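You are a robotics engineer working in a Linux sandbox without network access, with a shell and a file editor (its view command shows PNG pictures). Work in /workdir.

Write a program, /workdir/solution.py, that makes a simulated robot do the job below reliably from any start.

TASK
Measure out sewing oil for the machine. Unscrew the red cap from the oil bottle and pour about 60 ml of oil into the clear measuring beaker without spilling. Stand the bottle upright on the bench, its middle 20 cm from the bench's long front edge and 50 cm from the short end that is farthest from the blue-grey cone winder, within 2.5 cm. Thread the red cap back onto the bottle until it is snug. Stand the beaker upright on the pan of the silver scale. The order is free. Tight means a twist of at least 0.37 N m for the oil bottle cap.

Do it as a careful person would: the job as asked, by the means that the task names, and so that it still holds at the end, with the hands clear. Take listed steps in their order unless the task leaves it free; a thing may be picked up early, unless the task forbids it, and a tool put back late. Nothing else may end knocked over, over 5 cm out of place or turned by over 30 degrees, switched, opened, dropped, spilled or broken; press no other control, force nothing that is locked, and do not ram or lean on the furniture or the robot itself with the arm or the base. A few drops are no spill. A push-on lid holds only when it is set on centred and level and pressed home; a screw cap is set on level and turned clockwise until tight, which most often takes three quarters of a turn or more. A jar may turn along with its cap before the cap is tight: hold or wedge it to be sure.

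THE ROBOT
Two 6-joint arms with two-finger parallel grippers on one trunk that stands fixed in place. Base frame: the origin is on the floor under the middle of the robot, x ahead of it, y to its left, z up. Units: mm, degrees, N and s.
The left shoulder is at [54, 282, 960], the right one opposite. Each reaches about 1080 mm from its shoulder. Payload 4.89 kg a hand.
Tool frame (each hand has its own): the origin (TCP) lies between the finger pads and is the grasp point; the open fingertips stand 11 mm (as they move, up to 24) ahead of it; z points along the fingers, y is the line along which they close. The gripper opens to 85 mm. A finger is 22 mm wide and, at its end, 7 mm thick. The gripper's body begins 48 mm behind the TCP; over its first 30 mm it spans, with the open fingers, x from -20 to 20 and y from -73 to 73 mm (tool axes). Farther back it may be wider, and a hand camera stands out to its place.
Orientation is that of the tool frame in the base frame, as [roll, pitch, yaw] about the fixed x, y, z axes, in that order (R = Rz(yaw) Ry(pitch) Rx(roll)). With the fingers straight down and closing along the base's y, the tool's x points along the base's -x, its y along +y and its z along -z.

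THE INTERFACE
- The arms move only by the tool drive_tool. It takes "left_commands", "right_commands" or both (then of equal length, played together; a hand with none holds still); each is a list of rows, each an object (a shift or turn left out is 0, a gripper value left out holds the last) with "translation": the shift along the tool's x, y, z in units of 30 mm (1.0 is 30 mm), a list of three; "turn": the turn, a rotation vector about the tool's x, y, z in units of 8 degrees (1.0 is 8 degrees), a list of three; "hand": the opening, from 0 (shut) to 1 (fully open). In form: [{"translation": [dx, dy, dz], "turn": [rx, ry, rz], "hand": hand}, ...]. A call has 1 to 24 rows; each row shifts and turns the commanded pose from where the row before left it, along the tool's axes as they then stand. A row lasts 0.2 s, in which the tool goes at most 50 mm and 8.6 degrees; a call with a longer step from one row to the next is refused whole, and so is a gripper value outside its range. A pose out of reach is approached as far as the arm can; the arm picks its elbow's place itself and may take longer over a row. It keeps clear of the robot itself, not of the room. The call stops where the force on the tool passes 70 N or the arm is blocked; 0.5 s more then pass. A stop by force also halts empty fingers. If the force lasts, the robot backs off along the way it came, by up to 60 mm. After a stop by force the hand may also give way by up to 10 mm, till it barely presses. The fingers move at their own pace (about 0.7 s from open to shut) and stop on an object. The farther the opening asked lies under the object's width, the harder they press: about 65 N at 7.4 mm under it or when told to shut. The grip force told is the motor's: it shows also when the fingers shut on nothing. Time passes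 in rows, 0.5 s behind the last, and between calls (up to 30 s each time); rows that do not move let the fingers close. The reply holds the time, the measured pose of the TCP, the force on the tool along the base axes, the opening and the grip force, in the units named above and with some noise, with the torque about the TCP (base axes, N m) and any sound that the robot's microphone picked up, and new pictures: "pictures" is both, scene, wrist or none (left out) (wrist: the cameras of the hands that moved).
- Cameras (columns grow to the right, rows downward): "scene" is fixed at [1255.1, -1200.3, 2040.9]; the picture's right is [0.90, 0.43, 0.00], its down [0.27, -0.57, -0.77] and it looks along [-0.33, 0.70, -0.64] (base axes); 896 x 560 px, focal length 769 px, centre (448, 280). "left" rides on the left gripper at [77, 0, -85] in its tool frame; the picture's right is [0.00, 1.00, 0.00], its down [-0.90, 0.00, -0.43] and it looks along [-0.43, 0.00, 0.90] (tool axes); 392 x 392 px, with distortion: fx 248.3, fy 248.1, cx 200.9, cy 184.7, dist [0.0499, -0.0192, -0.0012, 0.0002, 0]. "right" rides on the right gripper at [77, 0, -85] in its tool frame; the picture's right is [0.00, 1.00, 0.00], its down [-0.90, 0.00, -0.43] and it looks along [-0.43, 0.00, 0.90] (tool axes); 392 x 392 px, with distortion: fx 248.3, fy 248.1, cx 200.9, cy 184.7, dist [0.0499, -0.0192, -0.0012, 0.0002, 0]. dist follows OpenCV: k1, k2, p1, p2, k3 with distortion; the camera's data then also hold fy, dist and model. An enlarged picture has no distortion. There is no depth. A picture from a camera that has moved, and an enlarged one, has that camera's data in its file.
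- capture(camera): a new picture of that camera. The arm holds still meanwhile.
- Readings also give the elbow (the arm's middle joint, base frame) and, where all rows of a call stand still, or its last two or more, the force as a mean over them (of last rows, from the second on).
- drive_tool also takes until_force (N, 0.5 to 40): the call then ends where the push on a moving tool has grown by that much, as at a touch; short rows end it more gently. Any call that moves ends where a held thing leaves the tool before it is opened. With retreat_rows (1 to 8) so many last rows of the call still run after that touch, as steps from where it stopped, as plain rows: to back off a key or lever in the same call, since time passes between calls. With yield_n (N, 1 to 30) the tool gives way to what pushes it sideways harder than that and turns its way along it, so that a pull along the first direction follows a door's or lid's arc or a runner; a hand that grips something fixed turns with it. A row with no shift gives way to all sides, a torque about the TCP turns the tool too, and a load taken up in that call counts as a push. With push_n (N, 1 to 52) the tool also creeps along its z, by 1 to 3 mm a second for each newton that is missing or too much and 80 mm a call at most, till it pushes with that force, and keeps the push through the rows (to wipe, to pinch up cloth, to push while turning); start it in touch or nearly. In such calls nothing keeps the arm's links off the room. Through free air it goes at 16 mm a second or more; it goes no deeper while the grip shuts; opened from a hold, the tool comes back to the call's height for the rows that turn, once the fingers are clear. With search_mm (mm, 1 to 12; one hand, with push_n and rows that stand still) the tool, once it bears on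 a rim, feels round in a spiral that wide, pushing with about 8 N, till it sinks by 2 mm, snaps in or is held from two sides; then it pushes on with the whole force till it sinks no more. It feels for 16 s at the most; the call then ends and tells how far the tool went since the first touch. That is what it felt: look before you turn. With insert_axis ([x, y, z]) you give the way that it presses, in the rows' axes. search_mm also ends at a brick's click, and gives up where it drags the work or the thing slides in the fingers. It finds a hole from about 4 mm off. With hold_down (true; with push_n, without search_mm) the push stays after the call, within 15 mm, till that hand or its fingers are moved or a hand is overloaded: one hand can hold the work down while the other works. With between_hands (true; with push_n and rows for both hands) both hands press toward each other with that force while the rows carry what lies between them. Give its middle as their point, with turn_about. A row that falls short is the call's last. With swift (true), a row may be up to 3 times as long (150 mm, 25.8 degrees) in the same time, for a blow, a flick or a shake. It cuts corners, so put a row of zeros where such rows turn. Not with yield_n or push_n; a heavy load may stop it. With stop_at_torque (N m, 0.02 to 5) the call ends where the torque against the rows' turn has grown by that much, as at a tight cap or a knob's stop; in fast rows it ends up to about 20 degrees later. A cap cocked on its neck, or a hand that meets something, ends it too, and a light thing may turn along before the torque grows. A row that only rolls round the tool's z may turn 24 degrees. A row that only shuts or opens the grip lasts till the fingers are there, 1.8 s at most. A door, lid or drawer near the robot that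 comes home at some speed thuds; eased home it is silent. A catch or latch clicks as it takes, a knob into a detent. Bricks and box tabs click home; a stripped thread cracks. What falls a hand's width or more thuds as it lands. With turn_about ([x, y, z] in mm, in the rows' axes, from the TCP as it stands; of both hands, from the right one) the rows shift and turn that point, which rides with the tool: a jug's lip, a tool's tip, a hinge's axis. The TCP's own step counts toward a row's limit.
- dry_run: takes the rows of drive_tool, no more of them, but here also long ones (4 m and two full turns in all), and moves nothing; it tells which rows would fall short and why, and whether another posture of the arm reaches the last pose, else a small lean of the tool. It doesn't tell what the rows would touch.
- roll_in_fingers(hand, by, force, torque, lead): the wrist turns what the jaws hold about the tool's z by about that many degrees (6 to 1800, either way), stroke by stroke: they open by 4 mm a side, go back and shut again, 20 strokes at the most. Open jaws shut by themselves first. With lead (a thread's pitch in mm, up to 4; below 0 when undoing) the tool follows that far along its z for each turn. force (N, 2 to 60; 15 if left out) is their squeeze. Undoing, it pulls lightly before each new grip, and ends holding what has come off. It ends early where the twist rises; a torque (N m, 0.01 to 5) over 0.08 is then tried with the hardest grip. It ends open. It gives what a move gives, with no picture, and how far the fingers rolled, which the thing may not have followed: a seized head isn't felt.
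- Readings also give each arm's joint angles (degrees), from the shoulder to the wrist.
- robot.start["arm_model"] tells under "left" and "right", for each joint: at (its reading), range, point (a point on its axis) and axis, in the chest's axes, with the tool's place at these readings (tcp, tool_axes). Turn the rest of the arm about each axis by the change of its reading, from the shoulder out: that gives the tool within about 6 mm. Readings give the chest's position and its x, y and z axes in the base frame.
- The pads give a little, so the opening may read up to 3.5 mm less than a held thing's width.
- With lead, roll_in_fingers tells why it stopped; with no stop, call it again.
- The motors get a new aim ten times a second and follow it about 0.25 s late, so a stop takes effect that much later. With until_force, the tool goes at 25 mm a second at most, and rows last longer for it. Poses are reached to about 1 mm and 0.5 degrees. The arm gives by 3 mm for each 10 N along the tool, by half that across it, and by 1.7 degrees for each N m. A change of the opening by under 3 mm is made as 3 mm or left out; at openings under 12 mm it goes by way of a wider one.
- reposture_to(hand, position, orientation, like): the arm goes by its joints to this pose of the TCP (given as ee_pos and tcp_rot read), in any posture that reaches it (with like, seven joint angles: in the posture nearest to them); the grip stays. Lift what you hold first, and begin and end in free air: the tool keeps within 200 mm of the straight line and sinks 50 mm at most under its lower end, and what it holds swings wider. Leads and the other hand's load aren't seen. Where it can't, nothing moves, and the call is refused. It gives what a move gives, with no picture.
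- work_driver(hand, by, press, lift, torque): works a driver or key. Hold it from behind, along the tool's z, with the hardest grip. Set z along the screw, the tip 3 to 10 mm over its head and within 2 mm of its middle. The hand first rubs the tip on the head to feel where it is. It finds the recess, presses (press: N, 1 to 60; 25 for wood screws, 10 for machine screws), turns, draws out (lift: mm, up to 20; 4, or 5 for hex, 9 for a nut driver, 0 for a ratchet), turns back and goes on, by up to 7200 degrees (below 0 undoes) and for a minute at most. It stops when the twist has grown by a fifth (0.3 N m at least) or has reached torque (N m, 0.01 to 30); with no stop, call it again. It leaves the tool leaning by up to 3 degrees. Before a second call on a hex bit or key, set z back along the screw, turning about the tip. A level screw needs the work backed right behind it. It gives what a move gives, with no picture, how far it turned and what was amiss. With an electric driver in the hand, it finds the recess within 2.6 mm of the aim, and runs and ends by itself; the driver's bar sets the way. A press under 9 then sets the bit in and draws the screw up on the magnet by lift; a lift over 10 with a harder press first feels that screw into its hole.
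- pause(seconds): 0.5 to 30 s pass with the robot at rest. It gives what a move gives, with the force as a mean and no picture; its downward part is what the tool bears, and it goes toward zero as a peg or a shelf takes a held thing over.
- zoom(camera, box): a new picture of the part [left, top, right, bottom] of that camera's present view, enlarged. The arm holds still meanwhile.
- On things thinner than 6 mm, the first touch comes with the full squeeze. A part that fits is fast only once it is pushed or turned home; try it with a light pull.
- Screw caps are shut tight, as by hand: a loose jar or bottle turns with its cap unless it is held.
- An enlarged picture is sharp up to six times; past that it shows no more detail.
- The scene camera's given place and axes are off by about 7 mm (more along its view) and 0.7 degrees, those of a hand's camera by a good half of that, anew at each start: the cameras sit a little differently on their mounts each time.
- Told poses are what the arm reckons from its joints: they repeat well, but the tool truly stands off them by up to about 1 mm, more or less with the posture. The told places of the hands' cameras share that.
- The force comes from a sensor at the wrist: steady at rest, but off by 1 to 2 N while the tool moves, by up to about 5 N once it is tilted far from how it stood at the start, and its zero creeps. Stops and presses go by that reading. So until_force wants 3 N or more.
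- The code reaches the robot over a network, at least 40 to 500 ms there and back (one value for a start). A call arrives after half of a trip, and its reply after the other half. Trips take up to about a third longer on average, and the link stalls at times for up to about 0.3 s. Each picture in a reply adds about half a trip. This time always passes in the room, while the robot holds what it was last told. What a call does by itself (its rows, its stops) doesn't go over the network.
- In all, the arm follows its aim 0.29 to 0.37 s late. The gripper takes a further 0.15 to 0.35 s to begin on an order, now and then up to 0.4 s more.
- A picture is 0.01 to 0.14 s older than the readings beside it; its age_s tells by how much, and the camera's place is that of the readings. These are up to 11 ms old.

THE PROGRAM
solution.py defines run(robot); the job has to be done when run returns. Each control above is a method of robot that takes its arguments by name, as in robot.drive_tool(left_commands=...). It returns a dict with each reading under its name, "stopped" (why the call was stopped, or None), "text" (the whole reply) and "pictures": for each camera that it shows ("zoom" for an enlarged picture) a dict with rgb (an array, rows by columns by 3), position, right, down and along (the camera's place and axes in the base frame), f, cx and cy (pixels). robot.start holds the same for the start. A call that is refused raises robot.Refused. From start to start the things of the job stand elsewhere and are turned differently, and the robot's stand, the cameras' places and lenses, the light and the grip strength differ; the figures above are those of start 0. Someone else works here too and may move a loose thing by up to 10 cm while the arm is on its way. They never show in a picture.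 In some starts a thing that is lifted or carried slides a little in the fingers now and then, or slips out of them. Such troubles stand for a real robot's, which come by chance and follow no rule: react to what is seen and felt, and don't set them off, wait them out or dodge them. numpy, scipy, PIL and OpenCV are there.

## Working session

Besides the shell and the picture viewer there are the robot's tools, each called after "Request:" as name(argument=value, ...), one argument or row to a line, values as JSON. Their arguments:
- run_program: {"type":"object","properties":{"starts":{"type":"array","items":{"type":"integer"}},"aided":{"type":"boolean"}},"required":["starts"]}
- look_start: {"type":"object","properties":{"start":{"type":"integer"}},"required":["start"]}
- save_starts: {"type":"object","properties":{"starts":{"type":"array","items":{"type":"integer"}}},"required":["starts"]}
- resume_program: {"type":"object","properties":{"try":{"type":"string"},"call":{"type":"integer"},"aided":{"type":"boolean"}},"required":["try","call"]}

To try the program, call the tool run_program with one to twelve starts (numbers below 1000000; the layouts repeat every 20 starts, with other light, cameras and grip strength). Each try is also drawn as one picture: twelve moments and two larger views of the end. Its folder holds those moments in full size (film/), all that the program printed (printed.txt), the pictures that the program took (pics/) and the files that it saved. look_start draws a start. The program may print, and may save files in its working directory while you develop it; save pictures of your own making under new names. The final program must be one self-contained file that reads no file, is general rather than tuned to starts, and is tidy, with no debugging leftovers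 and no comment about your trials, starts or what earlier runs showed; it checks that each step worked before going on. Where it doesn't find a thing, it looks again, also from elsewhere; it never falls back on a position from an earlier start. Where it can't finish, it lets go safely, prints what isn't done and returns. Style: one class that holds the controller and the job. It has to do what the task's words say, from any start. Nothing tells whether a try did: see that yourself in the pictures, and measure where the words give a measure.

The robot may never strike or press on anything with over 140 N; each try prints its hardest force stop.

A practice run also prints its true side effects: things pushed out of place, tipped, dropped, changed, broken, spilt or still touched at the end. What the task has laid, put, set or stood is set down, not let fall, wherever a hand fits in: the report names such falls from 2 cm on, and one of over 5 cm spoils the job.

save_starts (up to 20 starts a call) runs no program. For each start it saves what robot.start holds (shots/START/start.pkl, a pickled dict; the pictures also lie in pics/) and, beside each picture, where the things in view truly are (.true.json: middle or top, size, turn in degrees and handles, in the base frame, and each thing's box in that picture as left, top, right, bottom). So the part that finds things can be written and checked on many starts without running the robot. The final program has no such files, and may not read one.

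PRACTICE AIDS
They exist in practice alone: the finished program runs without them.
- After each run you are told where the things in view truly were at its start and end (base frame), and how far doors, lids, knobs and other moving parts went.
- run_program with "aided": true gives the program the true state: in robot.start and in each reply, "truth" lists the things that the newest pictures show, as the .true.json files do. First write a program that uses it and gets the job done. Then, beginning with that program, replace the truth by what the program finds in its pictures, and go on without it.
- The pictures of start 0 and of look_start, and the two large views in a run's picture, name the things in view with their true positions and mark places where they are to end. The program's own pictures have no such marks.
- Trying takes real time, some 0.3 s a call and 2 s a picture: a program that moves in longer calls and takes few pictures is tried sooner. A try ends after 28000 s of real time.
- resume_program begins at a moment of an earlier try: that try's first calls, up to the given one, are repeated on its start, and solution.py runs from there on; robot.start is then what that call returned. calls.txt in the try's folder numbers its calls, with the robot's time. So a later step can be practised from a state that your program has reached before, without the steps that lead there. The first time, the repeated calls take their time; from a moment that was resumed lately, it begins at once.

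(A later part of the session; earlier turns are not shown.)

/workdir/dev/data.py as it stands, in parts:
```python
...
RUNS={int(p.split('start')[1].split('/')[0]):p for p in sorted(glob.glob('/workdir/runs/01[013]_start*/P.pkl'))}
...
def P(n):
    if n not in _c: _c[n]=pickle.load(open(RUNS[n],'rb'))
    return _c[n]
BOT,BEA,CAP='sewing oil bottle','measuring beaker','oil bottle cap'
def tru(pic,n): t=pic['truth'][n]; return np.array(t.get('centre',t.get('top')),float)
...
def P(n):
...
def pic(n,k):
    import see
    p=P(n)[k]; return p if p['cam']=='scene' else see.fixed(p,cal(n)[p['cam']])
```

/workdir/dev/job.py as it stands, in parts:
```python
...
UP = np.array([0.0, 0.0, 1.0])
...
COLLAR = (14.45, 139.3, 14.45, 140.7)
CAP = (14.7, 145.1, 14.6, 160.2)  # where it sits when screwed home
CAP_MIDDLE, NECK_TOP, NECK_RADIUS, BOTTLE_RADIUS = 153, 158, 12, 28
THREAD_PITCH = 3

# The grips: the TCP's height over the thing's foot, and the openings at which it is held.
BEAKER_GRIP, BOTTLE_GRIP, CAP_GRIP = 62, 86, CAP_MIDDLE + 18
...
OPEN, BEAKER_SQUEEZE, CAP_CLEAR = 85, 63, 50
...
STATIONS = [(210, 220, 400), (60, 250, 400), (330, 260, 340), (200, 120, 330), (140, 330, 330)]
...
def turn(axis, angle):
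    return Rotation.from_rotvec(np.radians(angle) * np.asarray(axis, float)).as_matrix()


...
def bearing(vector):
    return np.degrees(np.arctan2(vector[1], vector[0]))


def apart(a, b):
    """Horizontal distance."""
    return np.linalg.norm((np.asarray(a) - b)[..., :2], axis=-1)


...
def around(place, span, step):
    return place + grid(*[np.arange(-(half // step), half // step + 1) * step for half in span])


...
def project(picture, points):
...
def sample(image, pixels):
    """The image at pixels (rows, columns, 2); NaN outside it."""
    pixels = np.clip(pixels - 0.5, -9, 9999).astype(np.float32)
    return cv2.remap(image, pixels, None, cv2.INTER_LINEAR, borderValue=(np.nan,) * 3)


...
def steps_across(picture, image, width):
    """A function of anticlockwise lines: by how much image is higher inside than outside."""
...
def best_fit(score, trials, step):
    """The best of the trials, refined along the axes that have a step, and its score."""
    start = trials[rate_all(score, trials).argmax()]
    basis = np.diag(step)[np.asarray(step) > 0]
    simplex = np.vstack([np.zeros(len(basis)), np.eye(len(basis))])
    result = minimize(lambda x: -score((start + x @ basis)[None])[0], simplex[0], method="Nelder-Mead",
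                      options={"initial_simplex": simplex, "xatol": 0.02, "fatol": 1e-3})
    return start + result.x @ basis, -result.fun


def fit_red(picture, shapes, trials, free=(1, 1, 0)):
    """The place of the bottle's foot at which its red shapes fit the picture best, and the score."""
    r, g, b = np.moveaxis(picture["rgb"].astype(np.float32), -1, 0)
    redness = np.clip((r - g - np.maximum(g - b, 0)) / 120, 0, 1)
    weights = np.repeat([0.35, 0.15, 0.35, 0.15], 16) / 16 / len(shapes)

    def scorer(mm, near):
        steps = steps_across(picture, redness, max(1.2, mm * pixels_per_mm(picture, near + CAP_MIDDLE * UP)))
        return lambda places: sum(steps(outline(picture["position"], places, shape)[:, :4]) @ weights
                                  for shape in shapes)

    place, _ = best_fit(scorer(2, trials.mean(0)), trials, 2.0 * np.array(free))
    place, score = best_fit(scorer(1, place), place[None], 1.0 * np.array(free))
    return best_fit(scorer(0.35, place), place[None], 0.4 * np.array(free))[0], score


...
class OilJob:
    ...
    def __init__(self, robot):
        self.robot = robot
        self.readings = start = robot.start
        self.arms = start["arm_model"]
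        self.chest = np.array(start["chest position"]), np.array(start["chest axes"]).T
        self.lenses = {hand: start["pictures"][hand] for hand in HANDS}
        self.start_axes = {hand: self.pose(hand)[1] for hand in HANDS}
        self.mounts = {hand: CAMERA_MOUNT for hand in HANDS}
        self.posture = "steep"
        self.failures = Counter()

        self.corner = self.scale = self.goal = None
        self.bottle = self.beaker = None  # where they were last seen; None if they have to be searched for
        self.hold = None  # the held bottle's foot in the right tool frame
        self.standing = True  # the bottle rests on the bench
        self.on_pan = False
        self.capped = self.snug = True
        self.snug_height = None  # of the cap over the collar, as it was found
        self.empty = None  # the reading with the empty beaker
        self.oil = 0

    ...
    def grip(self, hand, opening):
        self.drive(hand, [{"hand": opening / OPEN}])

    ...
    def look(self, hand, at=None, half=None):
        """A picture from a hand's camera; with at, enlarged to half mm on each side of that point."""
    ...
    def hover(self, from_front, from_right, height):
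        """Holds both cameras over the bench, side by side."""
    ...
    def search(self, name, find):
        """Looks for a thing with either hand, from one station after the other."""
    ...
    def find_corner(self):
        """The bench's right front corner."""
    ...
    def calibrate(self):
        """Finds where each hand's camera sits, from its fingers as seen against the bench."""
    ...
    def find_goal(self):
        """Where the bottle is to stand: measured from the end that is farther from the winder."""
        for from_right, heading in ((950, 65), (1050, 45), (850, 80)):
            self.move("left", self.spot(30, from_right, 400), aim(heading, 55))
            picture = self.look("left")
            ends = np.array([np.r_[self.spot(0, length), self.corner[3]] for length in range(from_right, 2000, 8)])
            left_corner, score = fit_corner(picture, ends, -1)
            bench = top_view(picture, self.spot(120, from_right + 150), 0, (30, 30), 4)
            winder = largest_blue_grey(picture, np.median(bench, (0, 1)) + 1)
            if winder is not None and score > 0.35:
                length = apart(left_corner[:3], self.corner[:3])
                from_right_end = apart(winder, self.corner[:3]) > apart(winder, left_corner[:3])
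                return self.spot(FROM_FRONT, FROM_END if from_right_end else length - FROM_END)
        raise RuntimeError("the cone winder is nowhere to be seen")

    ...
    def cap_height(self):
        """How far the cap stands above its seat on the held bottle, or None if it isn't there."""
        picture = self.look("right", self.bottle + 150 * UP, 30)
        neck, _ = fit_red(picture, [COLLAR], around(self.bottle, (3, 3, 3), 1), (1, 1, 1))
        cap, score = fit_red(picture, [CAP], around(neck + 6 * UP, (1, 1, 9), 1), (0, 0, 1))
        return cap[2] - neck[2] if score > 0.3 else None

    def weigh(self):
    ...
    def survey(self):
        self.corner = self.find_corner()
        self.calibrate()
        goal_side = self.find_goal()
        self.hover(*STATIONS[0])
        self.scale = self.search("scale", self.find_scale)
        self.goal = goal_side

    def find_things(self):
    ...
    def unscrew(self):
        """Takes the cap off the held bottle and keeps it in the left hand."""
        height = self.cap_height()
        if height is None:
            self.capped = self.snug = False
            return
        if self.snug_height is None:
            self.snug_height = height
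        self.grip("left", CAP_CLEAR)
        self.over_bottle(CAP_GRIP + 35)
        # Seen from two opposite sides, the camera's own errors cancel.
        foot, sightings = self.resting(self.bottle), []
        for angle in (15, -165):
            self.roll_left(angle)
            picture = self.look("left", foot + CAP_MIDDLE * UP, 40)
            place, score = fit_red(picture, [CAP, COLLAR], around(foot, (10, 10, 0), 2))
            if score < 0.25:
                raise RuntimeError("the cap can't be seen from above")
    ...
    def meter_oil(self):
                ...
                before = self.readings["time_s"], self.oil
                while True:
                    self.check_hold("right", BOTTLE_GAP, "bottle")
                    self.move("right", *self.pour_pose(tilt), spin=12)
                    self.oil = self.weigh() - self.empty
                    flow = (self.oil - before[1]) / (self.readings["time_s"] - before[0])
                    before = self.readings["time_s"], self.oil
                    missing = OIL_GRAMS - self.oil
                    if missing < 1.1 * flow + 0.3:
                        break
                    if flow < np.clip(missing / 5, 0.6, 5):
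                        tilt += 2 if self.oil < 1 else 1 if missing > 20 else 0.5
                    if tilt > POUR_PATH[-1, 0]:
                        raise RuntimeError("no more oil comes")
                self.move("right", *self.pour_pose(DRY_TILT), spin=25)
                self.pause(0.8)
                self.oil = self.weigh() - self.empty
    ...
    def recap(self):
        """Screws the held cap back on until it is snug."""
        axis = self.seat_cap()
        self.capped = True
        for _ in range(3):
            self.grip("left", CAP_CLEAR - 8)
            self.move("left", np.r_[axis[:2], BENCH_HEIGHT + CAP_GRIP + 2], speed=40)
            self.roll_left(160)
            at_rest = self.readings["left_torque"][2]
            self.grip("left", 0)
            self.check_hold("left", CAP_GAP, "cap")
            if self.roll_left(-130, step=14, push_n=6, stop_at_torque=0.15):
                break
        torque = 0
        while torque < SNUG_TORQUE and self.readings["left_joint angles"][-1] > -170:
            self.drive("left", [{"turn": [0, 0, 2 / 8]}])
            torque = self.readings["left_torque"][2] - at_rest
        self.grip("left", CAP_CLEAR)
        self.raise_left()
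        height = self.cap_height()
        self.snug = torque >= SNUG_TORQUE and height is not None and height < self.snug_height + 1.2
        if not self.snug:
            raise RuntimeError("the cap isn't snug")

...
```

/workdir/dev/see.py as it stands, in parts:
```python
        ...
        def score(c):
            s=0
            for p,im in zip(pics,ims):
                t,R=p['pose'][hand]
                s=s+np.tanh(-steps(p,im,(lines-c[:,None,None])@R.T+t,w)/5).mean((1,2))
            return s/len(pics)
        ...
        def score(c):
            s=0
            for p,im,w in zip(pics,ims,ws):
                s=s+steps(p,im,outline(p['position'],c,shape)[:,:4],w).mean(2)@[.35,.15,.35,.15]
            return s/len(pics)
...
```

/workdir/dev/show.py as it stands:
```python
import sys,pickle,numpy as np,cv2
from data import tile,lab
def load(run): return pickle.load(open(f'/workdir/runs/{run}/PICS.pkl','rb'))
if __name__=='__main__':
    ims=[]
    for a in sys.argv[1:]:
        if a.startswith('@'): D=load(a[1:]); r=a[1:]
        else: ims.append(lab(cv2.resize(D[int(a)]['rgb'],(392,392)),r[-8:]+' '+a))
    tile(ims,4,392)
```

View /workdir/dev/v.png

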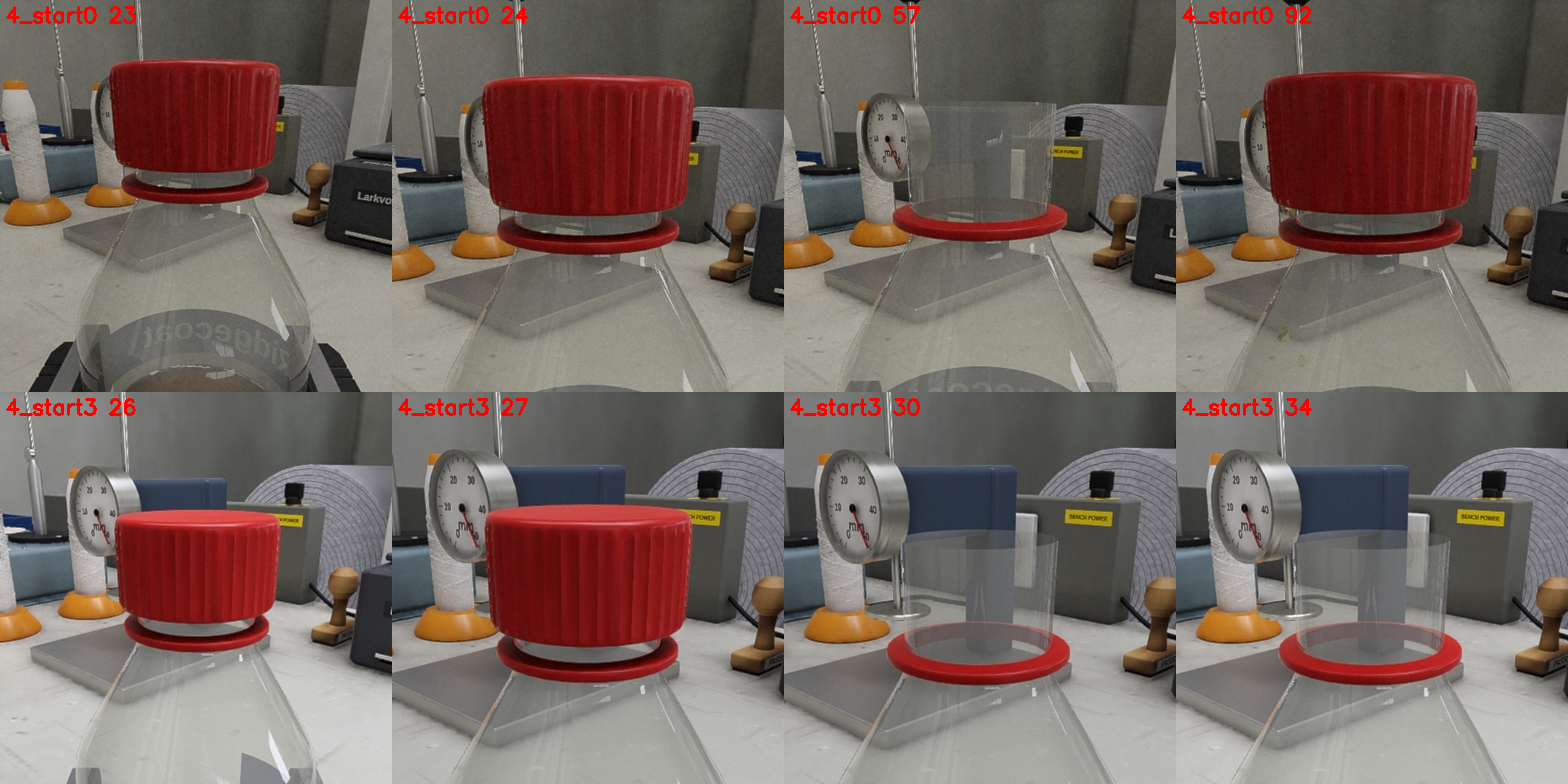

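```bash
cd /workdir/dev; python - <<'E'
s=open('job.py').read()
s=s.replace('''simplex[0], method="Nelder-Mead",
                      options={"initial_simplex": simplex, "xatol": 0.02, "fatol": 1e-3})''','''simplex[0], method="Nelder-Mead",
                      bounds=[(-4, 4)] * len(basis), options={"initial_simplex": simplex, "xatol": 0.02, "fatol": 1e-3})''')
s=s.replace('''def fit_red(picture, shapes, trials, free=(1, 1, 0)):
    """The place of the bottle's foot at which its red shapes fit the picture best, and the score."""
    r, g, b = np.moveaxis(picture["rgb"].astype(np.float32), -1, 0)
    redness = np.clip((r - g - np.maximum(g - b, 0)) / 120, 0, 1)
    weights''','''def redness(picture):
    r, g, b = np.moveaxis(picture["rgb"].astype(np.float32), -1, 0)
    return np.clip((r - g - np.maximum(g - b, 0)) / 120, 0, 1)


def red_bands(picture, foot):
    """The heights (from, to) at which the near side of a bottle's neck is red, the lowest first."""
    heights = np.arange(130, 180, 0.1)
    sides = [turn(UP, bearing(picture["position"] - foot) + angle)[:, 0] for angle in range(-20, 21, 5)]
    points = foot + CAP[0] * np.array(sides) + heights[:, None, None] * UP
    red = np.nan_to_num(sample(redness(picture), project(picture, points))).mean(1) > 0.3
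    return heights[0] + 0.1 * np.flatnonzero(np.diff(np.r_[0, red, 0])).reshape(-1, 2)


def fit_red(picture, shapes, trials, free=(1, 1, 0)):
    """The place of the bottle's foot at which its red shapes fit the picture best, and the score."""
    red = redness(picture)
    weights''')
s=s.replace("steps = steps_across(picture, redness, max","steps = steps_across(picture, red, max")
open('job.py','w').write(s)
E
cat > o3.py <<'E'
import numpy as np, job as J, data
from data import P,RUNS,tru,BOT,CAP
from show import load
np.set_printoptions(precision=1,sign=' ',linewidth=220,suppress=True)
for r,ks in(('014_start0',(23,24,57,92)),('014_start3',(26,27,30,34))):
    D=load(r)
    for k in ks: print(r,k,J.red_bands(D[k],tru(D[k],BOT)-[0,0,79]).round(1).tolist())
for n in sorted(RUNS):
    for k in('bdown','n_off','r_touch','bfinal'):
        if k in P(n):
            p=data.pic(n,k); print(n,k,J.red_bands(p,tru(p,BOT)-[0,0,79]).round(1).tolist(),tru(p,CAP)[2]-tru(p,BOT)[2],end=' | ')
    print()
E
python o3.py; grep -l MOVED ../runs/01*/log.txt
```

```text
014_start0 23 [[140.3, 142.5], [145.3, 161.0]]
014_start0 24 [[140.3, 142.5], [145.3, 161.0]]
014_start0 57 [[140.2, 142.8]]
014_start0 92 [[140.0, 142.3], [145.1, 161.0]]
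014_start3 26 [[140.7, 143.4], [145.7, 163.6]]
014_start3 27 [[140.7, 143.3], [145.7, 163.6]]
014_start3 30 [[140.4, 143.5]]
014_start3 34 [[140.4, 143.5]]
1 bdown [[140.4, 143.5], [145.5, 163.8]] 75.0 | 1 n_off [[140.7, 143.9], [167.5, 171.4]] 97.0 | 1 bfinal [[140.5, 143.5], [145.6, 163.9]] 75.0 | 
2 bdown [[140.3, 142.8], [145.2, 161.2]] 75.0 | 2 n_off [[140.3, 143.0], [166.7, 169.0]] 97.0 | 2 bfinal [[136.4, 139.4], [144.8, 163.1]] 77.0 | 
3 bdown [[140.7, 143.5], [145.7, 163.2]] 75.0 | 3 n_off [[140.8, 143.8], [167.5, 170.3]] 96.0 | 3 r_touch [[140.9, 143.9], [158.0, 173.9]] 87.0 | 3 bfinal [[141.0, 143.8], [146.1, 163.3]] 75.0 | 
4 bdown [[140.3, 143.1], [145.4, 162.5]] 75.0 | 4 n_off [[140.5, 143.6], [167.3, 170.4]] 97.0 | 4 bfinal [[137.9, 141.1], [143.8, 163.5]] 75.0 | 
5 bdown [[141.1, 143.7], [146.1, 162.2]] 75.0 | 5 n_off [[141.4, 144.1], [167.6, 170.3]] 97.0 | 5 r_touch [[141.1, 143.9], [159.0, 173.2]] 87.0 | 5 bfinal [[141.3, 143.8], [146.4, 162.4]] 75.0 | 
6 bdown [[141.8, 144.4], [146.7, 162.8]] 75.0 | 6 n_off [[141.7, 144.4], [167.0, 169.8]] 95.0 | 6 bfinal [[142.3, 144.9], [147.3, 163.2]] 75.0 | 
7 bdown [[141.1, 143.7], [146.1, 161.9]] 75.0 | 7 n_off [[141.1, 143.7], [166.8, 170.3]] 96.0 | 7 bfinal [[140.8, 143.4], [145.9, 161.8]] 75.0 | 
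8 bdown [[141.0, 143.6], [146.1, 162.5]] 75.0 | 8 n_off [[140.9, 143.7], [167.3, 170.5]] 96.0 | 8 r_touch [[141.3, 143.7], [149.4, 153.5], [164.6, 164.9], [165.1, 165.4]] 78.0 | 8 bfinal [[141.2, 143.8], [146.3, 162.4]] 75.0 | 
9 bdown [[140.9, 143.5], [146.0, 162.2]] 75.0 | 9 n_off [[141.5, 144.1], [168.0, 171.5]] 96.0 | 9 r_touch [[139.3, 142.4], [165.5, 174.2]] 94.0 | 9 bfinal [[139.6, 142.6], [147.7, 164.7]] 77.0 | 
10 bdown [[140.7, 143.5], [145.8, 162.0]] 75.0 | 10 n_off [[140.9, 143.8], [167.1, 170.4]] 97.0 | 10 r_touch [[140.7, 143.5], [158.1, 174.3]] 87.0 | 10 bfinal [[140.9, 143.7], [146.1, 162.3]] 75.0 | 
11 bdown [[141.3, 144.0], [146.3, 162.3]] 75.0 | 11 n_off [[141.2, 144.0], [166.5, 171.5]] 96.0 | 11 r_touch [[141.3, 143.8], [149.3, 165.1]] 78.0 | 11 bfinal [[141.2, 143.8], [146.3, 162.4]] 75.0 | 
12 bdown [[140.8, 143.7], [145.9, 162.7]] 75.0 | 12 n_off [[140.7, 143.8], [167.0, 170.2]] 97.0 | 12 r_touch [[140.2, 143.4], [158.4, 174.1]] 87.0 | 12 bfinal [[140.4, 143.4], [145.6, 162.8]] 75.0 | 
13 bdown [[139.6, 142.3], [144.7, 160.9]] 74.0 | 13 n_off [[139.8, 142.6], [165.7, 169.2]] 96.0 | 13 r_touch [[140.2, 142.7], [148.2, 156.8], [156.9, 157.6], [157.7, 159.9], [160.0, 163.5], [163.7, 163.9]] 78.0 | 13 bfinal [[140.2, 142.7], [145.4, 161.3]] 75.0 | 
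../runs/013_start8/log.txt
```

```bash
cd /workdir/dev; python - <<'E'
s=open('job.py').read()
def rep(a,b,n=1):
    global s
    assert s.count(a)==n,(s.count(a),a)
    s=s.replace(a,b)
rep('''    red = np.nan_to_num(sample(redness(picture), project(picture, points))).mean(1) > 0.3
''','''    profile = np.nan_to_num(sample(redness(picture), project(picture, points))).mean(1)
    red = profile > max(0.35 * profile.max(), 0.1)
''')
rep('''        """How far the cap stands above its seat on the held bottle, or None if it isn't there."""
        picture = self.look("right", self.bottle + 150 * UP, 30)
        neck, _ = fit_red(picture, [COLLAR], around(self.bottle, (3, 3, 3), 1), (1, 1, 1))
        cap, score = fit_red(picture, [CAP], around(neck + 6 * UP, (1, 1, 9), 1), (0, 0, 1))
        return cap[2] - neck[2] if score > 0.3 else None
''','''        """How far the cap's rim stands over the held bottle's collar, or None if the cap isn't there."""
        bands = red_bands(self.look("right", self.bottle + 153 * UP, 32), self.bottle)
        return next((low - bands[0, 0] for low, high in bands if high - low > 9), None)
''')
rep('''        height = self.cap_height()
        if height is None:
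            self.capped = self.snug = False
            return
        if self.snug_height is None:
            self.snug_height = height
        self.grip("left", CAP_CLEAR)
''','''        self.grip("left", CAP_CLEAR)
''')
rep('''        self.snug_height = None  # of the cap over the collar, as it was found
''','')
rep("height < self.snug_height + 1.2","height < SNUG_HEIGHT")
rep("THREAD_PITCH = 3\n","THREAD_PITCH = 3\nSNUG_HEIGHT = 6.5  # a cap that is screwed home has its rim no higher than this over the collar\n")
rep('''            if winder is not None and score > 0.35:
                length = apart(left_corner[:3], self.corner[:3])
''','''            if winder is not None and score > 0.7:
                length = apart(left_corner[:3], self.corner[:3])
                self.corner[3] = bearing(left_corner - self.corner) - 90
''')
rep('''        self.calibrate()
        goal_side = self.find_goal()
        self.hover(*STATIONS[0])
        self.scale = self.search("scale", self.find_scale)
        self.goal = goal_side
''','''        self.calibrate()
        self.corner = self.find_corner()
        goal = self.find_goal()
        self.scale = self.search("scale", self.find_scale)
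        self.goal = goal
''')
rep("if missing < 1.1 * flow + 0.3:","if missing < 1.1 * flow - 0.3:")
open('job.py','w').write(s)
E
python o3.py | cut -c1-250; sed -n '/def pour(self)/,/def meter_oil/p' job.py | head -8
```

```text
014_start0 23 [[140.3, 142.5], [145.3, 161.0]]
014_start0 24 [[140.3, 142.5], [145.3, 161.0]]
014_start0 57 [[140.2, 142.8]]
014_start0 92 [[140.0, 142.3], [145.1, 161.0]]
014_start3 26 [[140.7, 143.3], [145.7, 163.6]]
014_start3 27 [[140.7, 143.2], [145.8, 163.5]]
014_start3 30 [[140.5, 143.5]]
014_start3 34 [[140.5, 143.5]]
1 bdown [[140.5, 143.4], [145.5, 163.8]] 75.0 | 1 n_off [[140.7, 143.9], [167.5, 171.4]] 97.0 | 1 bfinal [[140.5, 143.4], [145.7, 163.9]] 75.0 | 
2 bdown [[140.3, 142.8], [145.3, 161.2]] 75.0 | 2 n_off [[140.3, 143.0], [166.8, 169.0]] 97.0 | 2 bfinal [[136.4, 139.3], [144.8, 163.1]] 77.0 | 
3 bdown [[140.8, 143.4], [145.8, 163.2]] 75.0 | 3 n_off [[140.8, 143.8], [167.5, 170.2]] 96.0 | 3 r_touch [[140.9, 143.8], [158.0, 173.9]] 87.0 | 3 bfinal [[141.0, 143.7], [146.1, 163.2]] 75.0 | 
4 bdown [[140.3, 143.1], [145.4, 162.5]] 75.0 | 4 n_off [[140.5, 143.5], [167.5, 170.2]] 97.0 | 4 bfinal [[137.9, 141.0], [143.9, 163.4]] 75.0 | 
5 bdown [[141.1, 143.6], [146.2, 162.2]] 75.0 | 5 n_off [[141.4, 144.1], [167.6, 170.5]] 97.0 | 5 r_touch [[141.1, 143.9], [159.0, 163.6]] 87.0 | 5 bfinal [[141.3, 143.7], [146.4, 162.4]] 75.0 | 
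6 bdown [[141.8, 144.3], [146.8, 162.7]] 75.0 | 6 n_off [[141.7, 144.4], [167.0, 169.8]] 95.0 | 6 bfinal [[142.3, 144.9], [147.3, 163.2]] 75.0 | 
7 bdown [[141.2, 143.6], [146.1, 161.9]] 75.0 | 7 n_off [[141.1, 143.7], [166.8, 169.9]] 96.0 | 7 bfinal [[140.9, 143.3], [146.0, 161.8]] 75.0 | 
8 bdown [[141.1, 143.6], [146.2, 162.5]] 75.0 | 8 n_off [[140.9, 143.7], [167.2, 170.6]] 96.0 | 8 r_touch [[141.2, 143.8], [149.4, 165.4]] 78.0 | 8 bfinal [[141.2, 143.8], [146.3, 162.4]] 75.0 | 
9 bdown [[141.0, 143.5], [146.0, 162.2]] 75.0 | 9 n_off [[141.5, 144.1], [168.0, 171.3]] 96.0 | 9 r_touch [[139.3, 142.3]] 94.0 | 9 bfinal [[139.7, 142.6], [147.8, 164.6]] 77.0 | 
10 bdown [[140.8, 143.5], [145.9, 162.0]] 75.0 | 10 n_off [[140.9, 143.8], [167.2, 170.3]] 97.0 | 10 r_touch [[140.7, 143.5], [158.1, 174.3]] 87.0 | 10 bfinal [[141.0, 143.6], [146.2, 162.3]] 75.0 | 
11 bdown [[141.4, 143.9], [146.3, 162.3]] 75.0 | 11 n_off [[141.3, 144.0], [166.7, 171.3]] 96.0 | 11 r_touch [[141.3, 143.8], [149.3, 165.1]] 78.0 | 11 bfinal [[141.2, 143.8], [146.3, 162.3]] 75.0 | 
12 bdown [[140.9, 143.6], [145.9, 162.6]] 75.0 | 12 n_off [[140.7, 143.8], [167.1, 170.1]] 97.0 | 12 r_touch [[140.3, 143.4], [158.4, 174.1]] 87.0 | 12 bfinal [[140.4, 143.3], [145.6, 162.7]] 75.0 | 
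13 bdown [[139.7, 142.2], [144.8, 160.9]] 74.0 | 13 n_off [[139.8, 142.6], [165.8, 168.9]] 96.0 | 13 r_touch [[140.2, 142.7], [148.2, 163.5], [163.7, 163.9]] 78.0 | 13 bfinal [[140.2, 142.7], [145.4, 161.3]] 75.0 | 
    def pour(self):
        """Carries the open bottle to the beaker, pours by the scale's reading and carries it back."""
        if self.cap_height() is not None:
            self.capped = True
            return
        self.watch_scale()
        self.beaker = self.see_beaker("left", self.beaker)
        self.check_pan()
```

Request:
run_program(
  starts=[0,1,2,3,4,9],
  aided=true,
)

```text
start 0: the program ran to its end; ended at 194 s after 176 calls; force stops 0; side effects: none; picture: runs/015_start0/film.png
truly, at the start (base frame, mm): sewing oil bottle middle [828.0, 97.0, 879.0], turned 103.0 degrees; measuring beaker middle [648.0, 131.0, 843.0], turned 72.0 degrees; work bench top top [770.0, 450.0, 800.0], turned -90.0 degrees; bench scale pan top [978.0, -190.0, 818.0], turned -90.0 degrees; oil bottle cap middle [828.0, 97.0, 953.0], turned 103.0 degrees
truly, at the end (base frame, mm): sewing oil bottle middle [739.0, 203.0, 879.0], turned 112.0 degrees; measuring beaker middle [977.0, -187.0, 861.0], turned 42.0 degrees; work bench top top [770.0, 450.0, 800.0], turned -90.0 degrees; bench scale pan top [978.0, -190.0, 818.0], turned -90.0 degrees; oil bottle cap middle [739.0, 203.0, 954.0], turned 166.0 degrees; thickness gauge needle middle [926.0, 497.0, 935.0], turned to 298.8 degrees (shut -5.0, open 305.0); gauge plunger middle [960.0, 500.0, 983.0], slid to 49.8 (shut 0.0, open 50.0); sponge middle [1060.0, 140.0, 816.0]; print button middle [1123.0, 248.0, 897.0], slid to -0.0 (shut 0.0, open 5.0); thread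 cone middle [1100.0, 30.0, 884.0], turned 30.0 degrees
truly, parts that move: bench scale tare button slides from 0 (shut) to 2 (open) mm: -0 at the start, -0 to -0 on the way, -0 at the end; gauge plunger slides from 0 (shut) to 50 (open) mm: 49.8 at the start, 49.8 to 49.8 on the way, 49.8 at the end; thickness gauge needle turns from -5 (shut) to 305 (open) degrees: 298.8 at the start, 298.8 to 298.8 on the way, 298.8 at the end; print button slides from 0 (shut) to 5 (open) mm: -0 at the start, -0 to -0 on the way, -0 at the end; printer lid turns from 0 (shut) to 105 (open) degrees: -0 at the start, -0 to -0 on the way, -0 at the end
Poured 52 g of oil. All is done.

start 1: the program ran to its end; ended at 80 s after 68 calls; force stops 0; side effects: none; picture: runs/015_start1/film.png
truly, at the start (base frame, mm): sewing oil bottle middle [775.0, 145.0, 879.0], turned 91.0 degrees; measuring beaker middle [869.0, 170.0, 843.0], turned -123.0 degrees; work bench top top [770.0, 500.0, 800.0], turned -90.0 degrees; bench scale pan top [978.0, -140.0, 818.0], turned -90.0 degrees; oil bottle cap middle [775.0, 145.0, 953.0], turned 91.0 degrees; bench scale tare button middle [874.0, -195.0, 819.0], slid to -0.0 (shut 0.0, open 2.0)
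truly, at the end (base frame, mm): sewing oil bottle middle [775.0, 145.0, 879.0], turned 91.0 degrees; measuring beaker middle [869.0, 170.0, 843.0], turned -123.0 degrees; work bench top top [770.0, 500.0, 800.0], turned -90.0 degrees; bench scale pan top [978.0, -140.0, 818.0], turned -90.0 degrees; oil bottle cap middle [775.0, 145.0, 953.0], turned 91.0 degrees; bench scale tare button middle [874.0, -195.0, 819.0], slid to -0.0 (shut 0.0, open 2.0)
truly, parts that move: bench scale tare button slides from 0 (shut) to 2 (open) mm: -0 at the start, -0 to -0 on the way, -0 at the end; gauge plunger slides from 0 (shut) to 50 (open) mm: 49.8 at the start, 49.8 to 49.8 on the way, 49.8 at the end
survey: the right hand fell short of its aim
survey: the right hand fell short of its aim
survey: the right hand fell short of its aim
survey: the right hand fell short of its aim
Poured 0 g of oil. Not done: stand the beaker on the scale; pour 60 ml of oil; stand the bottle in its place.

start 2: the program ran to its end; ended at 259 s after 173 calls; force stops 0; side effects: none; picture: runs/015_start2/film.png
truly, at the start (base frame, mm): sewing oil bottle middle [655.0, 162.0, 879.0], turned -51.0 degrees; measuring beaker middle [637.0, -45.0, 843.0], turned 102.0 degrees; work bench top top [670.0, 500.0, 800.0], turned -90.0 degrees; bench scale pan top [878.0, -140.0, 818.0], turned -90.0 degrees; oil bottle cap middle [655.0, 162.0, 953.0], turned -51.0 degrees; gauge plunger middle [860.0, 550.0, 983.0], slid to 49.8 (shut 0.0, open 50.0); thickness gauge needle middle [826.0, 547.0, 935.0], turned to 298.8 degrees (shut -5.0, open 305.0)
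truly, at the end (base frame, mm): sewing oil bottle middle [640.0, 247.0, 879.0], turned -55.0 degrees; measuring beaker middle [878.0, -137.0, 861.0], turned 81.0 degrees; work bench top top [670.0, 500.0, 800.0], turned -90.0 degrees; bench scale pan top [878.0, -140.0, 818.0], turned -90.0 degrees; oil bottle cap middle [640.0, 247.0, 954.0], turned 10.0 degrees; thickness gauge needle middle [826.0, 547.0, 935.0], turned to 298.8 degrees (shut -5.0, open 305.0); gauge plunger middle [860.0, 550.0, 983.0], slid to 49.8 (shut 0.0, open 50.0); sponge middle [960.0, 190.0, 816.0]; print button middle [1023.0, 298.0, 897.0], slid to -0.0 (shut 0.0, open 5.0); thread cone middle [1000.0, 80.0, 884.0], turned 30.0 degrees
truly, parts that move: gauge plunger slides from 0 (shut) to 50 (open) mm: 49.8 at the start, 49.8 to 49.8 on the way, 49.8 at the end; thickness gauge needle turns from -5 (shut) to 305 (open) degrees: 298.8 at the start, 298.8 to 298.8 on the way, 298.8 at the end; bench scale tare button slides from 0 (shut) to 2 (open) mm: -0 at the start, -0 to -0 on the way, -0 at the end; print button slides from 0 (shut) to 5 (open) mm: -0 at the start, -0 to -0 on the way, -0 at the end
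place_beaker: the beaker isn't where it was
Poured 53 g of oil. All is done.

start 3: the program ran to its end; ended at 181 s after 169 calls; force stops 0; side effects: none; picture: runs/015_start3/film.png
truly, at the start (base frame, mm): sewing oil bottle middle [803.0, 59.0, 879.0], turned 8.0 degrees; measuring beaker middle [706.0, -13.0, 843.0], turned 132.0 degrees; work bench top top [720.0, 450.0, 800.0], turned -90.0 degrees; bench scale pan top [928.0, -190.0, 818.0], turned -90.0 degrees; oil bottle cap middle [803.0, 59.0, 953.0], turned 8.0 degrees
truly, at the end (base frame, mm): sewing oil bottle middle [689.0, 201.0, 879.0], turned 19.0 degrees; measuring beaker middle [928.0, -183.0, 861.0], turned 116.0 degrees; work bench top top [720.0, 450.0, 800.0], turned -90.0 degrees; bench scale pan top [928.0, -190.0, 818.0], turned -90.0 degrees; oil bottle cap middle [689.0, 201.0, 954.0], turned 73.0 degrees; thickness gauge needle middle [876.0, 497.0, 935.0], turned to 298.8 degrees (shut -5.0, open 305.0); gauge plunger middle [910.0, 500.0, 983.0], slid to 49.8 (shut 0.0, open 50.0); sponge middle [1010.0, 140.0, 816.0]; print button middle [1073.0, 248.0, 897.0], slid to -0.0 (shut 0.0, open 5.0); thread cone middle [1050.0, 30.0, 884.0], turned 30.0 degrees
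truly, parts that move: bench scale tare button slides from 0 (shut) to 2 (open) mm: -0 at the start, -0 to -0 on the way, -0 at the end; gauge plunger slides from 0 (shut) to 50 (open) mm: 49.8 at the start, 49.8 to 49.8 on the way, 49.8 at the end; thickness gauge needle turns from -5 (shut) to 305 (open) degrees: 298.8 at the start, 298.8 to 298.8 on the way, 298.8 at the end; printer lid turns from 0 (shut) to 105 (open) degrees: -0 at the start, -0 to -0 on the way, -0 at the end; print button slides from 0 (shut) to 5 (open) mm: -0 at the start, -0 to -0 on the way, -0 at the end
Poured 51 g of oil. All is done.

start 4: the program ran to its end; ended at 229 s after 162 calls; force stops 0; side effects: none; picture: runs/015_start4/film.png
truly, at the start (base frame, mm): sewing oil bottle middle [778.0, 126.0, 879.0], turned 28.0 degrees; measuring beaker middle [551.0, -236.0, 843.0], turned 137.0 degrees; work bench top top [720.0, 450.0, 800.0], turned -90.0 degrees; bench scale pan top [928.0, -190.0, 818.0], turned -90.0 degrees; oil bottle cap middle [778.0, 126.0, 953.0], turned 28.0 degrees
truly, at the end (base frame, mm): sewing oil bottle middle [696.0, 206.0, 879.0], turned 29.0 degrees; measuring beaker middle [929.0, -186.0, 861.0], turned 134.0 degrees; work bench top top [720.0, 450.0, 800.0], turned -90.0 degrees; bench scale pan top [928.0, -190.0, 818.0], turned -90.0 degrees; oil bottle cap middle [696.0, 206.0, 954.0], turned 87.0 degrees; thickness gauge needle middle [876.0, 497.0, 935.0], turned to 298.8 degrees (shut -5.0, open 305.0); gauge plunger middle [910.0, 500.0, 983.0], slid to 49.8 (shut 0.0, open 50.0); sponge middle [1010.0, 140.0, 816.0]; print button middle [1073.0, 248.0, 897.0], slid to -0.0 (shut 0.0, open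 5.0); thread cone middle [1050.0, 30.0, 884.0], turned 30.0 degrees
truly, parts that move: bench scale tare button slides from 0 (shut) to 2 (open) mm: -0 at the start, -0 to -0 on the way, -0 at the end; gauge plunger slides from 0 (shut) to 50 (open) mm: 49.8 at the start, 49.8 to 49.8 on the way, 49.8 at the end; thickness gauge needle turns from -5 (shut) to 305 (open) degrees: 298.8 at the start, 298.8 to 298.8 on the way, 298.8 at the end; print button slides from 0 (shut) to 5 (open) mm: -0 at the start, -0 to -0 on the way, -0 at the end; printer lid turns from 0 (shut) to 105 (open) degrees: -0 at the start, -0 to -0 on the way, -0 at the end
Poured 52 g of oil. All is done.

start 9: the program ran to its end; ended at 202 s after 174 calls; force stops 0; side effects: none; picture: runs/015_start9/film.png
truly, at the start (base frame, mm): sewing oil bottle middle [853.0, 109.0, 879.0], turned 27.0 degrees; measuring beaker middle [639.0, -49.0, 843.0], turned -5.0 degrees; work bench top top [770.0, 450.0, 800.0], turned -90.0 degrees; bench scale pan top [978.0, -190.0, 818.0], turned -90.0 degrees
truly, at the end (base frame, mm): sewing oil bottle middle [740.0, 199.0, 879.0], turned 29.0 degrees; measuring beaker middle [978.0, -189.0, 861.0], turned -16.0 degrees; work bench top top [770.0, 450.0, 800.0], turned -90.0 degrees; bench scale pan top [978.0, -190.0, 818.0], turned -90.0 degrees; oil bottle cap middle [740.0, 199.0, 954.0], turned 72.0 degrees; thickness gauge needle middle [926.0, 497.0, 935.0], turned to 298.8 degrees (shut -5.0, open 305.0); gauge plunger middle [960.0, 500.0, 983.0], slid to 49.8 (shut 0.0, open 50.0); sponge middle [1060.0, 140.0, 816.0]; print button middle [1123.0, 248.0, 897.0], slid to -0.0 (shut 0.0, open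 5.0); thread cone middle [1100.0, 30.0, 884.0], turned 30.0 degrees
truly, parts that move: bench scale tare button slides from 0 (shut) to 2 (open) mm: -0 at the start, -0 to -0 on the way, -0 at the end; gauge plunger slides from 0 (shut) to 50 (open) mm: 49.8 at the start, 49.8 to 49.8 on the way, 49.8 at the end; print button slides from 0 (shut) to 5 (open) mm: -0 at the start, -0 to -0 on the way, -0 at the end; thickness gauge needle turns from -5 (shut) to 305 (open) degrees: 298.8 at the start, 298.8 to 298.8 on the way, 298.8 at the end; printer lid turns from 0 (shut) to 105 (open) degrees: -0 at the start, -0 to -0 on the way, -0 at the end
place_beaker: the beaker isn't where it was
Poured 51 g of oil. All is done.
```

```bash
cd /workdir/runs; head -24 015_start1/log.txt | cut -c1-230; echo; grep -v read_display 015_start2/log.txt | cut -c1-150
```

```text
[  0   0.0] STEP survey
[  2   1.4]     fit_corner p0 [ 548.9 -250.1  800.     0. ] 0.99 (0.0s)
[  6   5.1]     fit_mount p2 [ 8.6 -0.3  0. ] 0.75 (0.1s)
[  6   5.1]     fit_mount p2 [-3.3 -2.4  7.8] 0.70 (0.1s)
[ 12  10.3]     fit_mount p4 [ 8.6 -0.3  0. ] 0.75 (0.2s)
[ 12  10.3]     fit_mount p4 [-3.3 -2.4  7.8] 0.69 (0.2s)
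[ 14  13.1]     fit_corner p5 [ 540.5 -250.3  800.     0.1] 0.99 (0.0s)
[ 16  16.1]     fit_corner p6 [ 541.9 1249.9  800.    -0.5] 0.98 (0.0s)
[ 16  16.1]     largest_blue_grey p6 [958.8 889.5 880. ] (0.0s)
[ 17  18.5] TEXT right hand out of reach, approached as far as the arm can: row 6 (row 6: joint 3 at its end (1 is at the shoulder); short by 22.0 mm and 0.0 degrees)
[ 17  18.5] PRINT survey: the right hand fell short of its aim
[ 17  18.5] STEP clear_hands
[ 17  18.5] STEP survey
[ 19  20.7]     fit_corner p7 [ 540.6 -250.5  800.     0.2] 0.99 (0.0s)
[ 23  25.6]     fit_mount p9 [ 8.6 -0.2 -0. ] 0.76 (0.1s)
[ 23  25.6]     fit_mount p9 [-3.4 -2.2  7.6] 0.69 (0.1s)
[ 29  30.9]     fit_mount p11 [ 8.6 -0.2 -0. ] 0.76 (0.2s)
[ 29  30.9]     fit_mount p11 [-3.3 -2.1  7.8] 0.70 (0.2s)
[ 31  33.7]     fit_corner p12 [ 540.1 -250.   800.     0. ] 0.99 (0.0s)
[ 33  36.7]     fit_corner p13 [ 542.2 1250.4  800.    -0.8] 0.98 (0.0s)
[ 33  36.7]     largest_blue_grey p13 [958.  888.9 880. ] (0.0s)
[ 34  38.9] TEXT right hand out of reach, approached as far as the arm can: row 6 (row 6: joint 3 at its end (1 is at the shoulder); short by 20.0 mm and 0.0 degrees)
[ 34  38.9] PRINT survey: the right hand fell short of its aim
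[ 34  38.9] STEP clear_hands

[  0   0.0] STEP survey
[  2   1.6]     fit_corner p0 [ 438.  -245.1  800.     0.5] 0.97 (0.0s)
[  6   6.4]     fit_mount p2 [-2.4 -6.2 -2.2] 0.62 (0.1s)
[  6   6.4]     fit_mount p2 [ 3.9 -0.   1.3] 0.73 (0.1s)
[ 12  13.3]     fit_mount p4 [-2.4 -6.1 -2.2] 0.62 (0.2s)
[ 12  13.3]     fit_mount p4 [ 4.1 -0.   1.5] 0.72 (0.2s)
[ 14  17.2]     fit_corner p5 [ 440.7 -251.6  800.     0.7] 0.97 (0.0s)
[ 16  20.8]     fit_corner p6 [ 436.  1251.9  800.    -0.2] 0.98 (0.0s)
[ 16  20.8]     largest_blue_grey p6 [852.  890.4 880. ] (0.0s)
[ 19  26.6]     fit_scale p7 [ 860.1 -136.4  818.     1.5] 0.87 (0.5s)
[ 20  26.6]     fit_scale p8 [ 859.  -135.2  818.     2.7] 0.95 (0.0s)
[ 20  26.6] STEP find_things
[ 21  26.6]     fit_red p9 cap+collar [652.3 161.9 800. ] 0.57 err[bottle] [-2.7 -0.1  0. ] (0.4s)
[ 22  26.6]     fit_red p10 cap+collar [652.1 161.8 800. ] 0.59 err[bottle] [-2.9 -0.2  0. ] (0.0s)
[ 24  26.6]     fit_beaker p12 [636.  -45.6 800. ] 0.70 err[beaker] [-1.  -0.6 -0.5] (0.0s)
[ 24  26.6] STEP place_beaker
[ 28  37.5]     fit_beaker p13 [637.6 -46.1 800. ] 0.69 err[beaker] [ 0.6 -1.1 -0.5] (0.0s)
[ 30  39.8]     fit_beaker p14 [637.8 -44.6 800. ] 0.70 err[beaker] [ 0.8  0.4 -0.5] (0.0s)
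[ 32  42.0]     fit_beaker p15 [642.3 -54.7 800. ] 0.14 err[beaker] [  2.3 -80.7  -0.5] (0.0s)
[ 32  42.0]     fit_beaker p15 [641.1  29.1 800. ] 0.47 err[beaker] [ 1.1  3.1 -0.5] (0.1s)
[ 33  44.8] PRINT place_beaker: the beaker isn't where it was
[ 33  44.8] STEP clear_hands
[ 34  46.2] STEP find_things
[ 38  50.7]     fit_beaker p17 [638.4  25.5 800. ] 0.69 err[beaker] [-1.6 -0.5 -0.5] (0.0s)
[ 38  50.7] STEP place_beaker
[ 42  57.8]     fit_beaker p18 [640.5  27.  800. ] 0.61 err[beaker] [ 0.5  1.  -0.5] (0.0s)
[ 44  60.0]     fit_beaker p19 [638.1  26.7 800. ] 0.65 err[beaker] [-1.9  0.7 -0.5] (0.0s)
[ 46  62.2]     fit_beaker p20 [639.2  26.4 800. ] 0.66 err[beaker] [-0.8  0.4 -0.5] (0.0s)
[ 48  64.8]     fit_beaker p21 [639.   27.8 800. ] 0.69 err[beaker] [-1.   1.8 -0.5] (0.0s)
[ 49  67.2]    grip right 63 69.2 42.0
[ 52  73.8]    guarded right True [ 876.5 -135.5  880.8] [0.7, -0.4, 1.3]
[ 53  75.4]    grip right 85 85.3 0.1
[ 55  77.8]     fit_beaker p22 [ 877.1 -137.4  818. ] 0.66 err[beaker] [-0.9 -0.4 -0.5] (0.0s)
[ 55  77.8] STEP take_bottle
[ 59  86.2]     fit_red p23 cap+collar [653.4 163.4 801.4] 0.41 err[bottle] [-1.6  1.4  1.4] (0.1s)
[ 61  88.4]     fit_red p24 cap+collar [651.9 163.5 800. ] 0.48 err[bottle] [-3.1  1.5  0. ] (0.0s)
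[ 63  90.7]     fit_red p25 cap+collar [651.8 162.9 800.7] 0.54 err[bottle] [-3.2  0.9  0.7] (0.1s)
[ 65  93.1]     fit_red p26 cap+collar [652.6 163.2 801. ] 0.58 err[bottle] [-2.4  1.2  1. ] (0.1s)
[ 66  96.2]    grip right 0 52.5 64.2
[ 66  96.2] STEP stand_bottle
[ 67  96.2]     fit_red p27 cap+collar [653.3 165.1 801. ] 0.49 err[bottle] [-1.7  2.1  1. ] (0.1s)
[ 67  96.2]    hold [-85.3  -0.5   2.6]
[ 70 100.0]     fit_red p28 cap+collar [641.3 252.3 812.7] 0.52 err[bottle] [-1.7  3.3  0.7] (0.1s)
[ 70 100.0]    hold [-85.4  -0.8   3.2]
[ 72 103.9]    guarded right True [637.5 246.6 886.4] [2.0, -1.9, 2.5]
[ 73 103.9]     fit_red p29 cap+collar [638.7 249.2 801. ] 0.49 err[bottle] [-2.3  3.2  1. ] (0.1s)
[ 73 103.9]    hold [-85.4  -1.    2.8]
[ 73 103.9] STEP unscrew
[ 74 106.4]    grip left 50 50.4 0.1
[ 77 113.8]    roll 15 {} False 14.9 [ 638.6  248.7 1005.9] 0.0
[ 78 113.8]     fit_red p30 cap+collar [640.3 246.3 800. ] 0.46 err[bottle] [-0.7  0.3  0. ] (0.0s)
[ 79 117.2]    roll -165 {} False -165.4 [ 638.8  248.7 1005.4] 0.0
[ 80 117.2]     fit_red p31 cap+collar [640.8 245.9 800. ] 0.57 err[bottle] [-0.2 -0.1  0. ] (0.0s)
[ 82 121.1]    grip left 0 29.1 71.7
[ 83 123.0]    roll -150 {'step': 4} False -150.9 [640.  246.3 971.6] -0.49
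[ 84 125.3]    roll -120 {'step': 6, 'pitch': 3} False -119.1 [640.3 245.8 971.7] -0.04
[ 85 130.1]    roll 165 {'step': 15, 'pitch': 3} False 165.3 [640.2 246.6 974.3] -0.01
[ 86 132.0]    guarded left False [640.7 246.7 992.8] [0.2, 0.5, -0.4]
[ 88 136.5]    roll 0 {} False -0.1 [ 640.5  246.6 1070.5] -0.02
[ 88 136.5] STEP pour
[ 89 136.5]    cap_height None torque [0.02, 0.05, -0.02]
[ 91 140.0]     fit_beaker p33 [ 878.5 -137.9  818. ] 0.64 err[beaker] [ 0.5 -0.9 -0.5] (0.0s)
[ 96 150.1]     fit_red p35 collar [ 914.6 -217.2  836.8] 0.71 err[bottle] [0.6 2.8 0.8] (0.1s)
[ 96 150.1]    hold [-85.9  -0.2   2.2]
[ 97 150.1]     fit_beaker p36 [ 880.3 -138.6  818. ] 0.64 err[beaker] [ 2.3 -1.6 -0.5] (0.0s)
[139 204.2] STEP stand_bottle
[140 204.2]     fit_red p55 collar [636.6 247.5 818.7] 0.53 err[bottle] [-1.4  2.5  0.7] (0.1s)
[140 204.2]    hold [-86.3  -0.5   1. ]
[142 206.2]     fit_red p56 collar [640.  250.2 819.3] 0.54 err[bottle] [-1.   2.2  0.3] (0.1s)
[142 206.2]    hold [-86.2  -0.5   0.9]
[144 210.4]    guarded right True [638.8 248.5 887.1] [2.5, -0.8, 1.8]
[145 210.4]     fit_red p57 collar [639.6 250.  800.9] 0.54 err[bottle] [-1.4  3.   0.9] (0.1s)
[145 210.4]    hold [-86.2  -0.5   1.2]
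[145 210.4] STEP recap
[148 218.1]    roll 150 {} False 150.2 [ 639.5  249.8 1018.3] -0.01
[149 218.1]     fit_red p58 collar [639.3 246.1 800. ] 0.73 err[bottle] [-1.7 -0.9  0. ] (0.0s)
[149 218.1]     fit_red p58 cap [640.3 249.4 848. ] 0.57 err[le cap] [ 0.3  0.4 -0.4] (0.0s)
[151 220.0]     fit_red p59 collar [639.2 246.  800. ] 0.72 err[bottle] [-1.8 -1.   0. ] (0.0s)
[151 220.0]     fit_red p59 cap [639.1 246.4 848. ] 0.57 err[le cap] [ 0.1 -0.6 -0.4] (0.0s)
[154 226.0]    guarded left True [639.  246.4 974.8] [1.0, 1.5, -1.9]
[155 227.6]    grip left 42 42.1 0.1
[157 230.0]    roll 160 {} False 160.0 [639.9 245.6 973. ] -0.01
[158 232.5]    grip left 0 29.6 71.4
[159 237.4]    roll -130 {'step': 14, 'push_n': 6, 'stop_at_torque': 0.15} True -92.9 [640.3 245.9 970. ] -0.34
[166 246.7]    grip left 50 49.9 0.1
[168 250.8]    roll 0 {} False 0.4 [ 640.6  246.1 1069.5] 0.0
[169 250.8]    cap_height 5.299999999999983 torque [0.0, -0.05, 0.0]
[169 250.8] STEP release_bottle
[170 253.3]    grip right 85 84.8 0.1
[172 255.5]     fit_red p61 cap+collar [636.4 247.6 800.6] 0.42 err[bottle] [-3.6  0.6  0.6] (0.1s)
[173 258.6] PRINT Poured 53 g of oil. All is done.
[173 258.6] END goal [639.2 249.  800. ] failures {'place_beaker': 1}
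```

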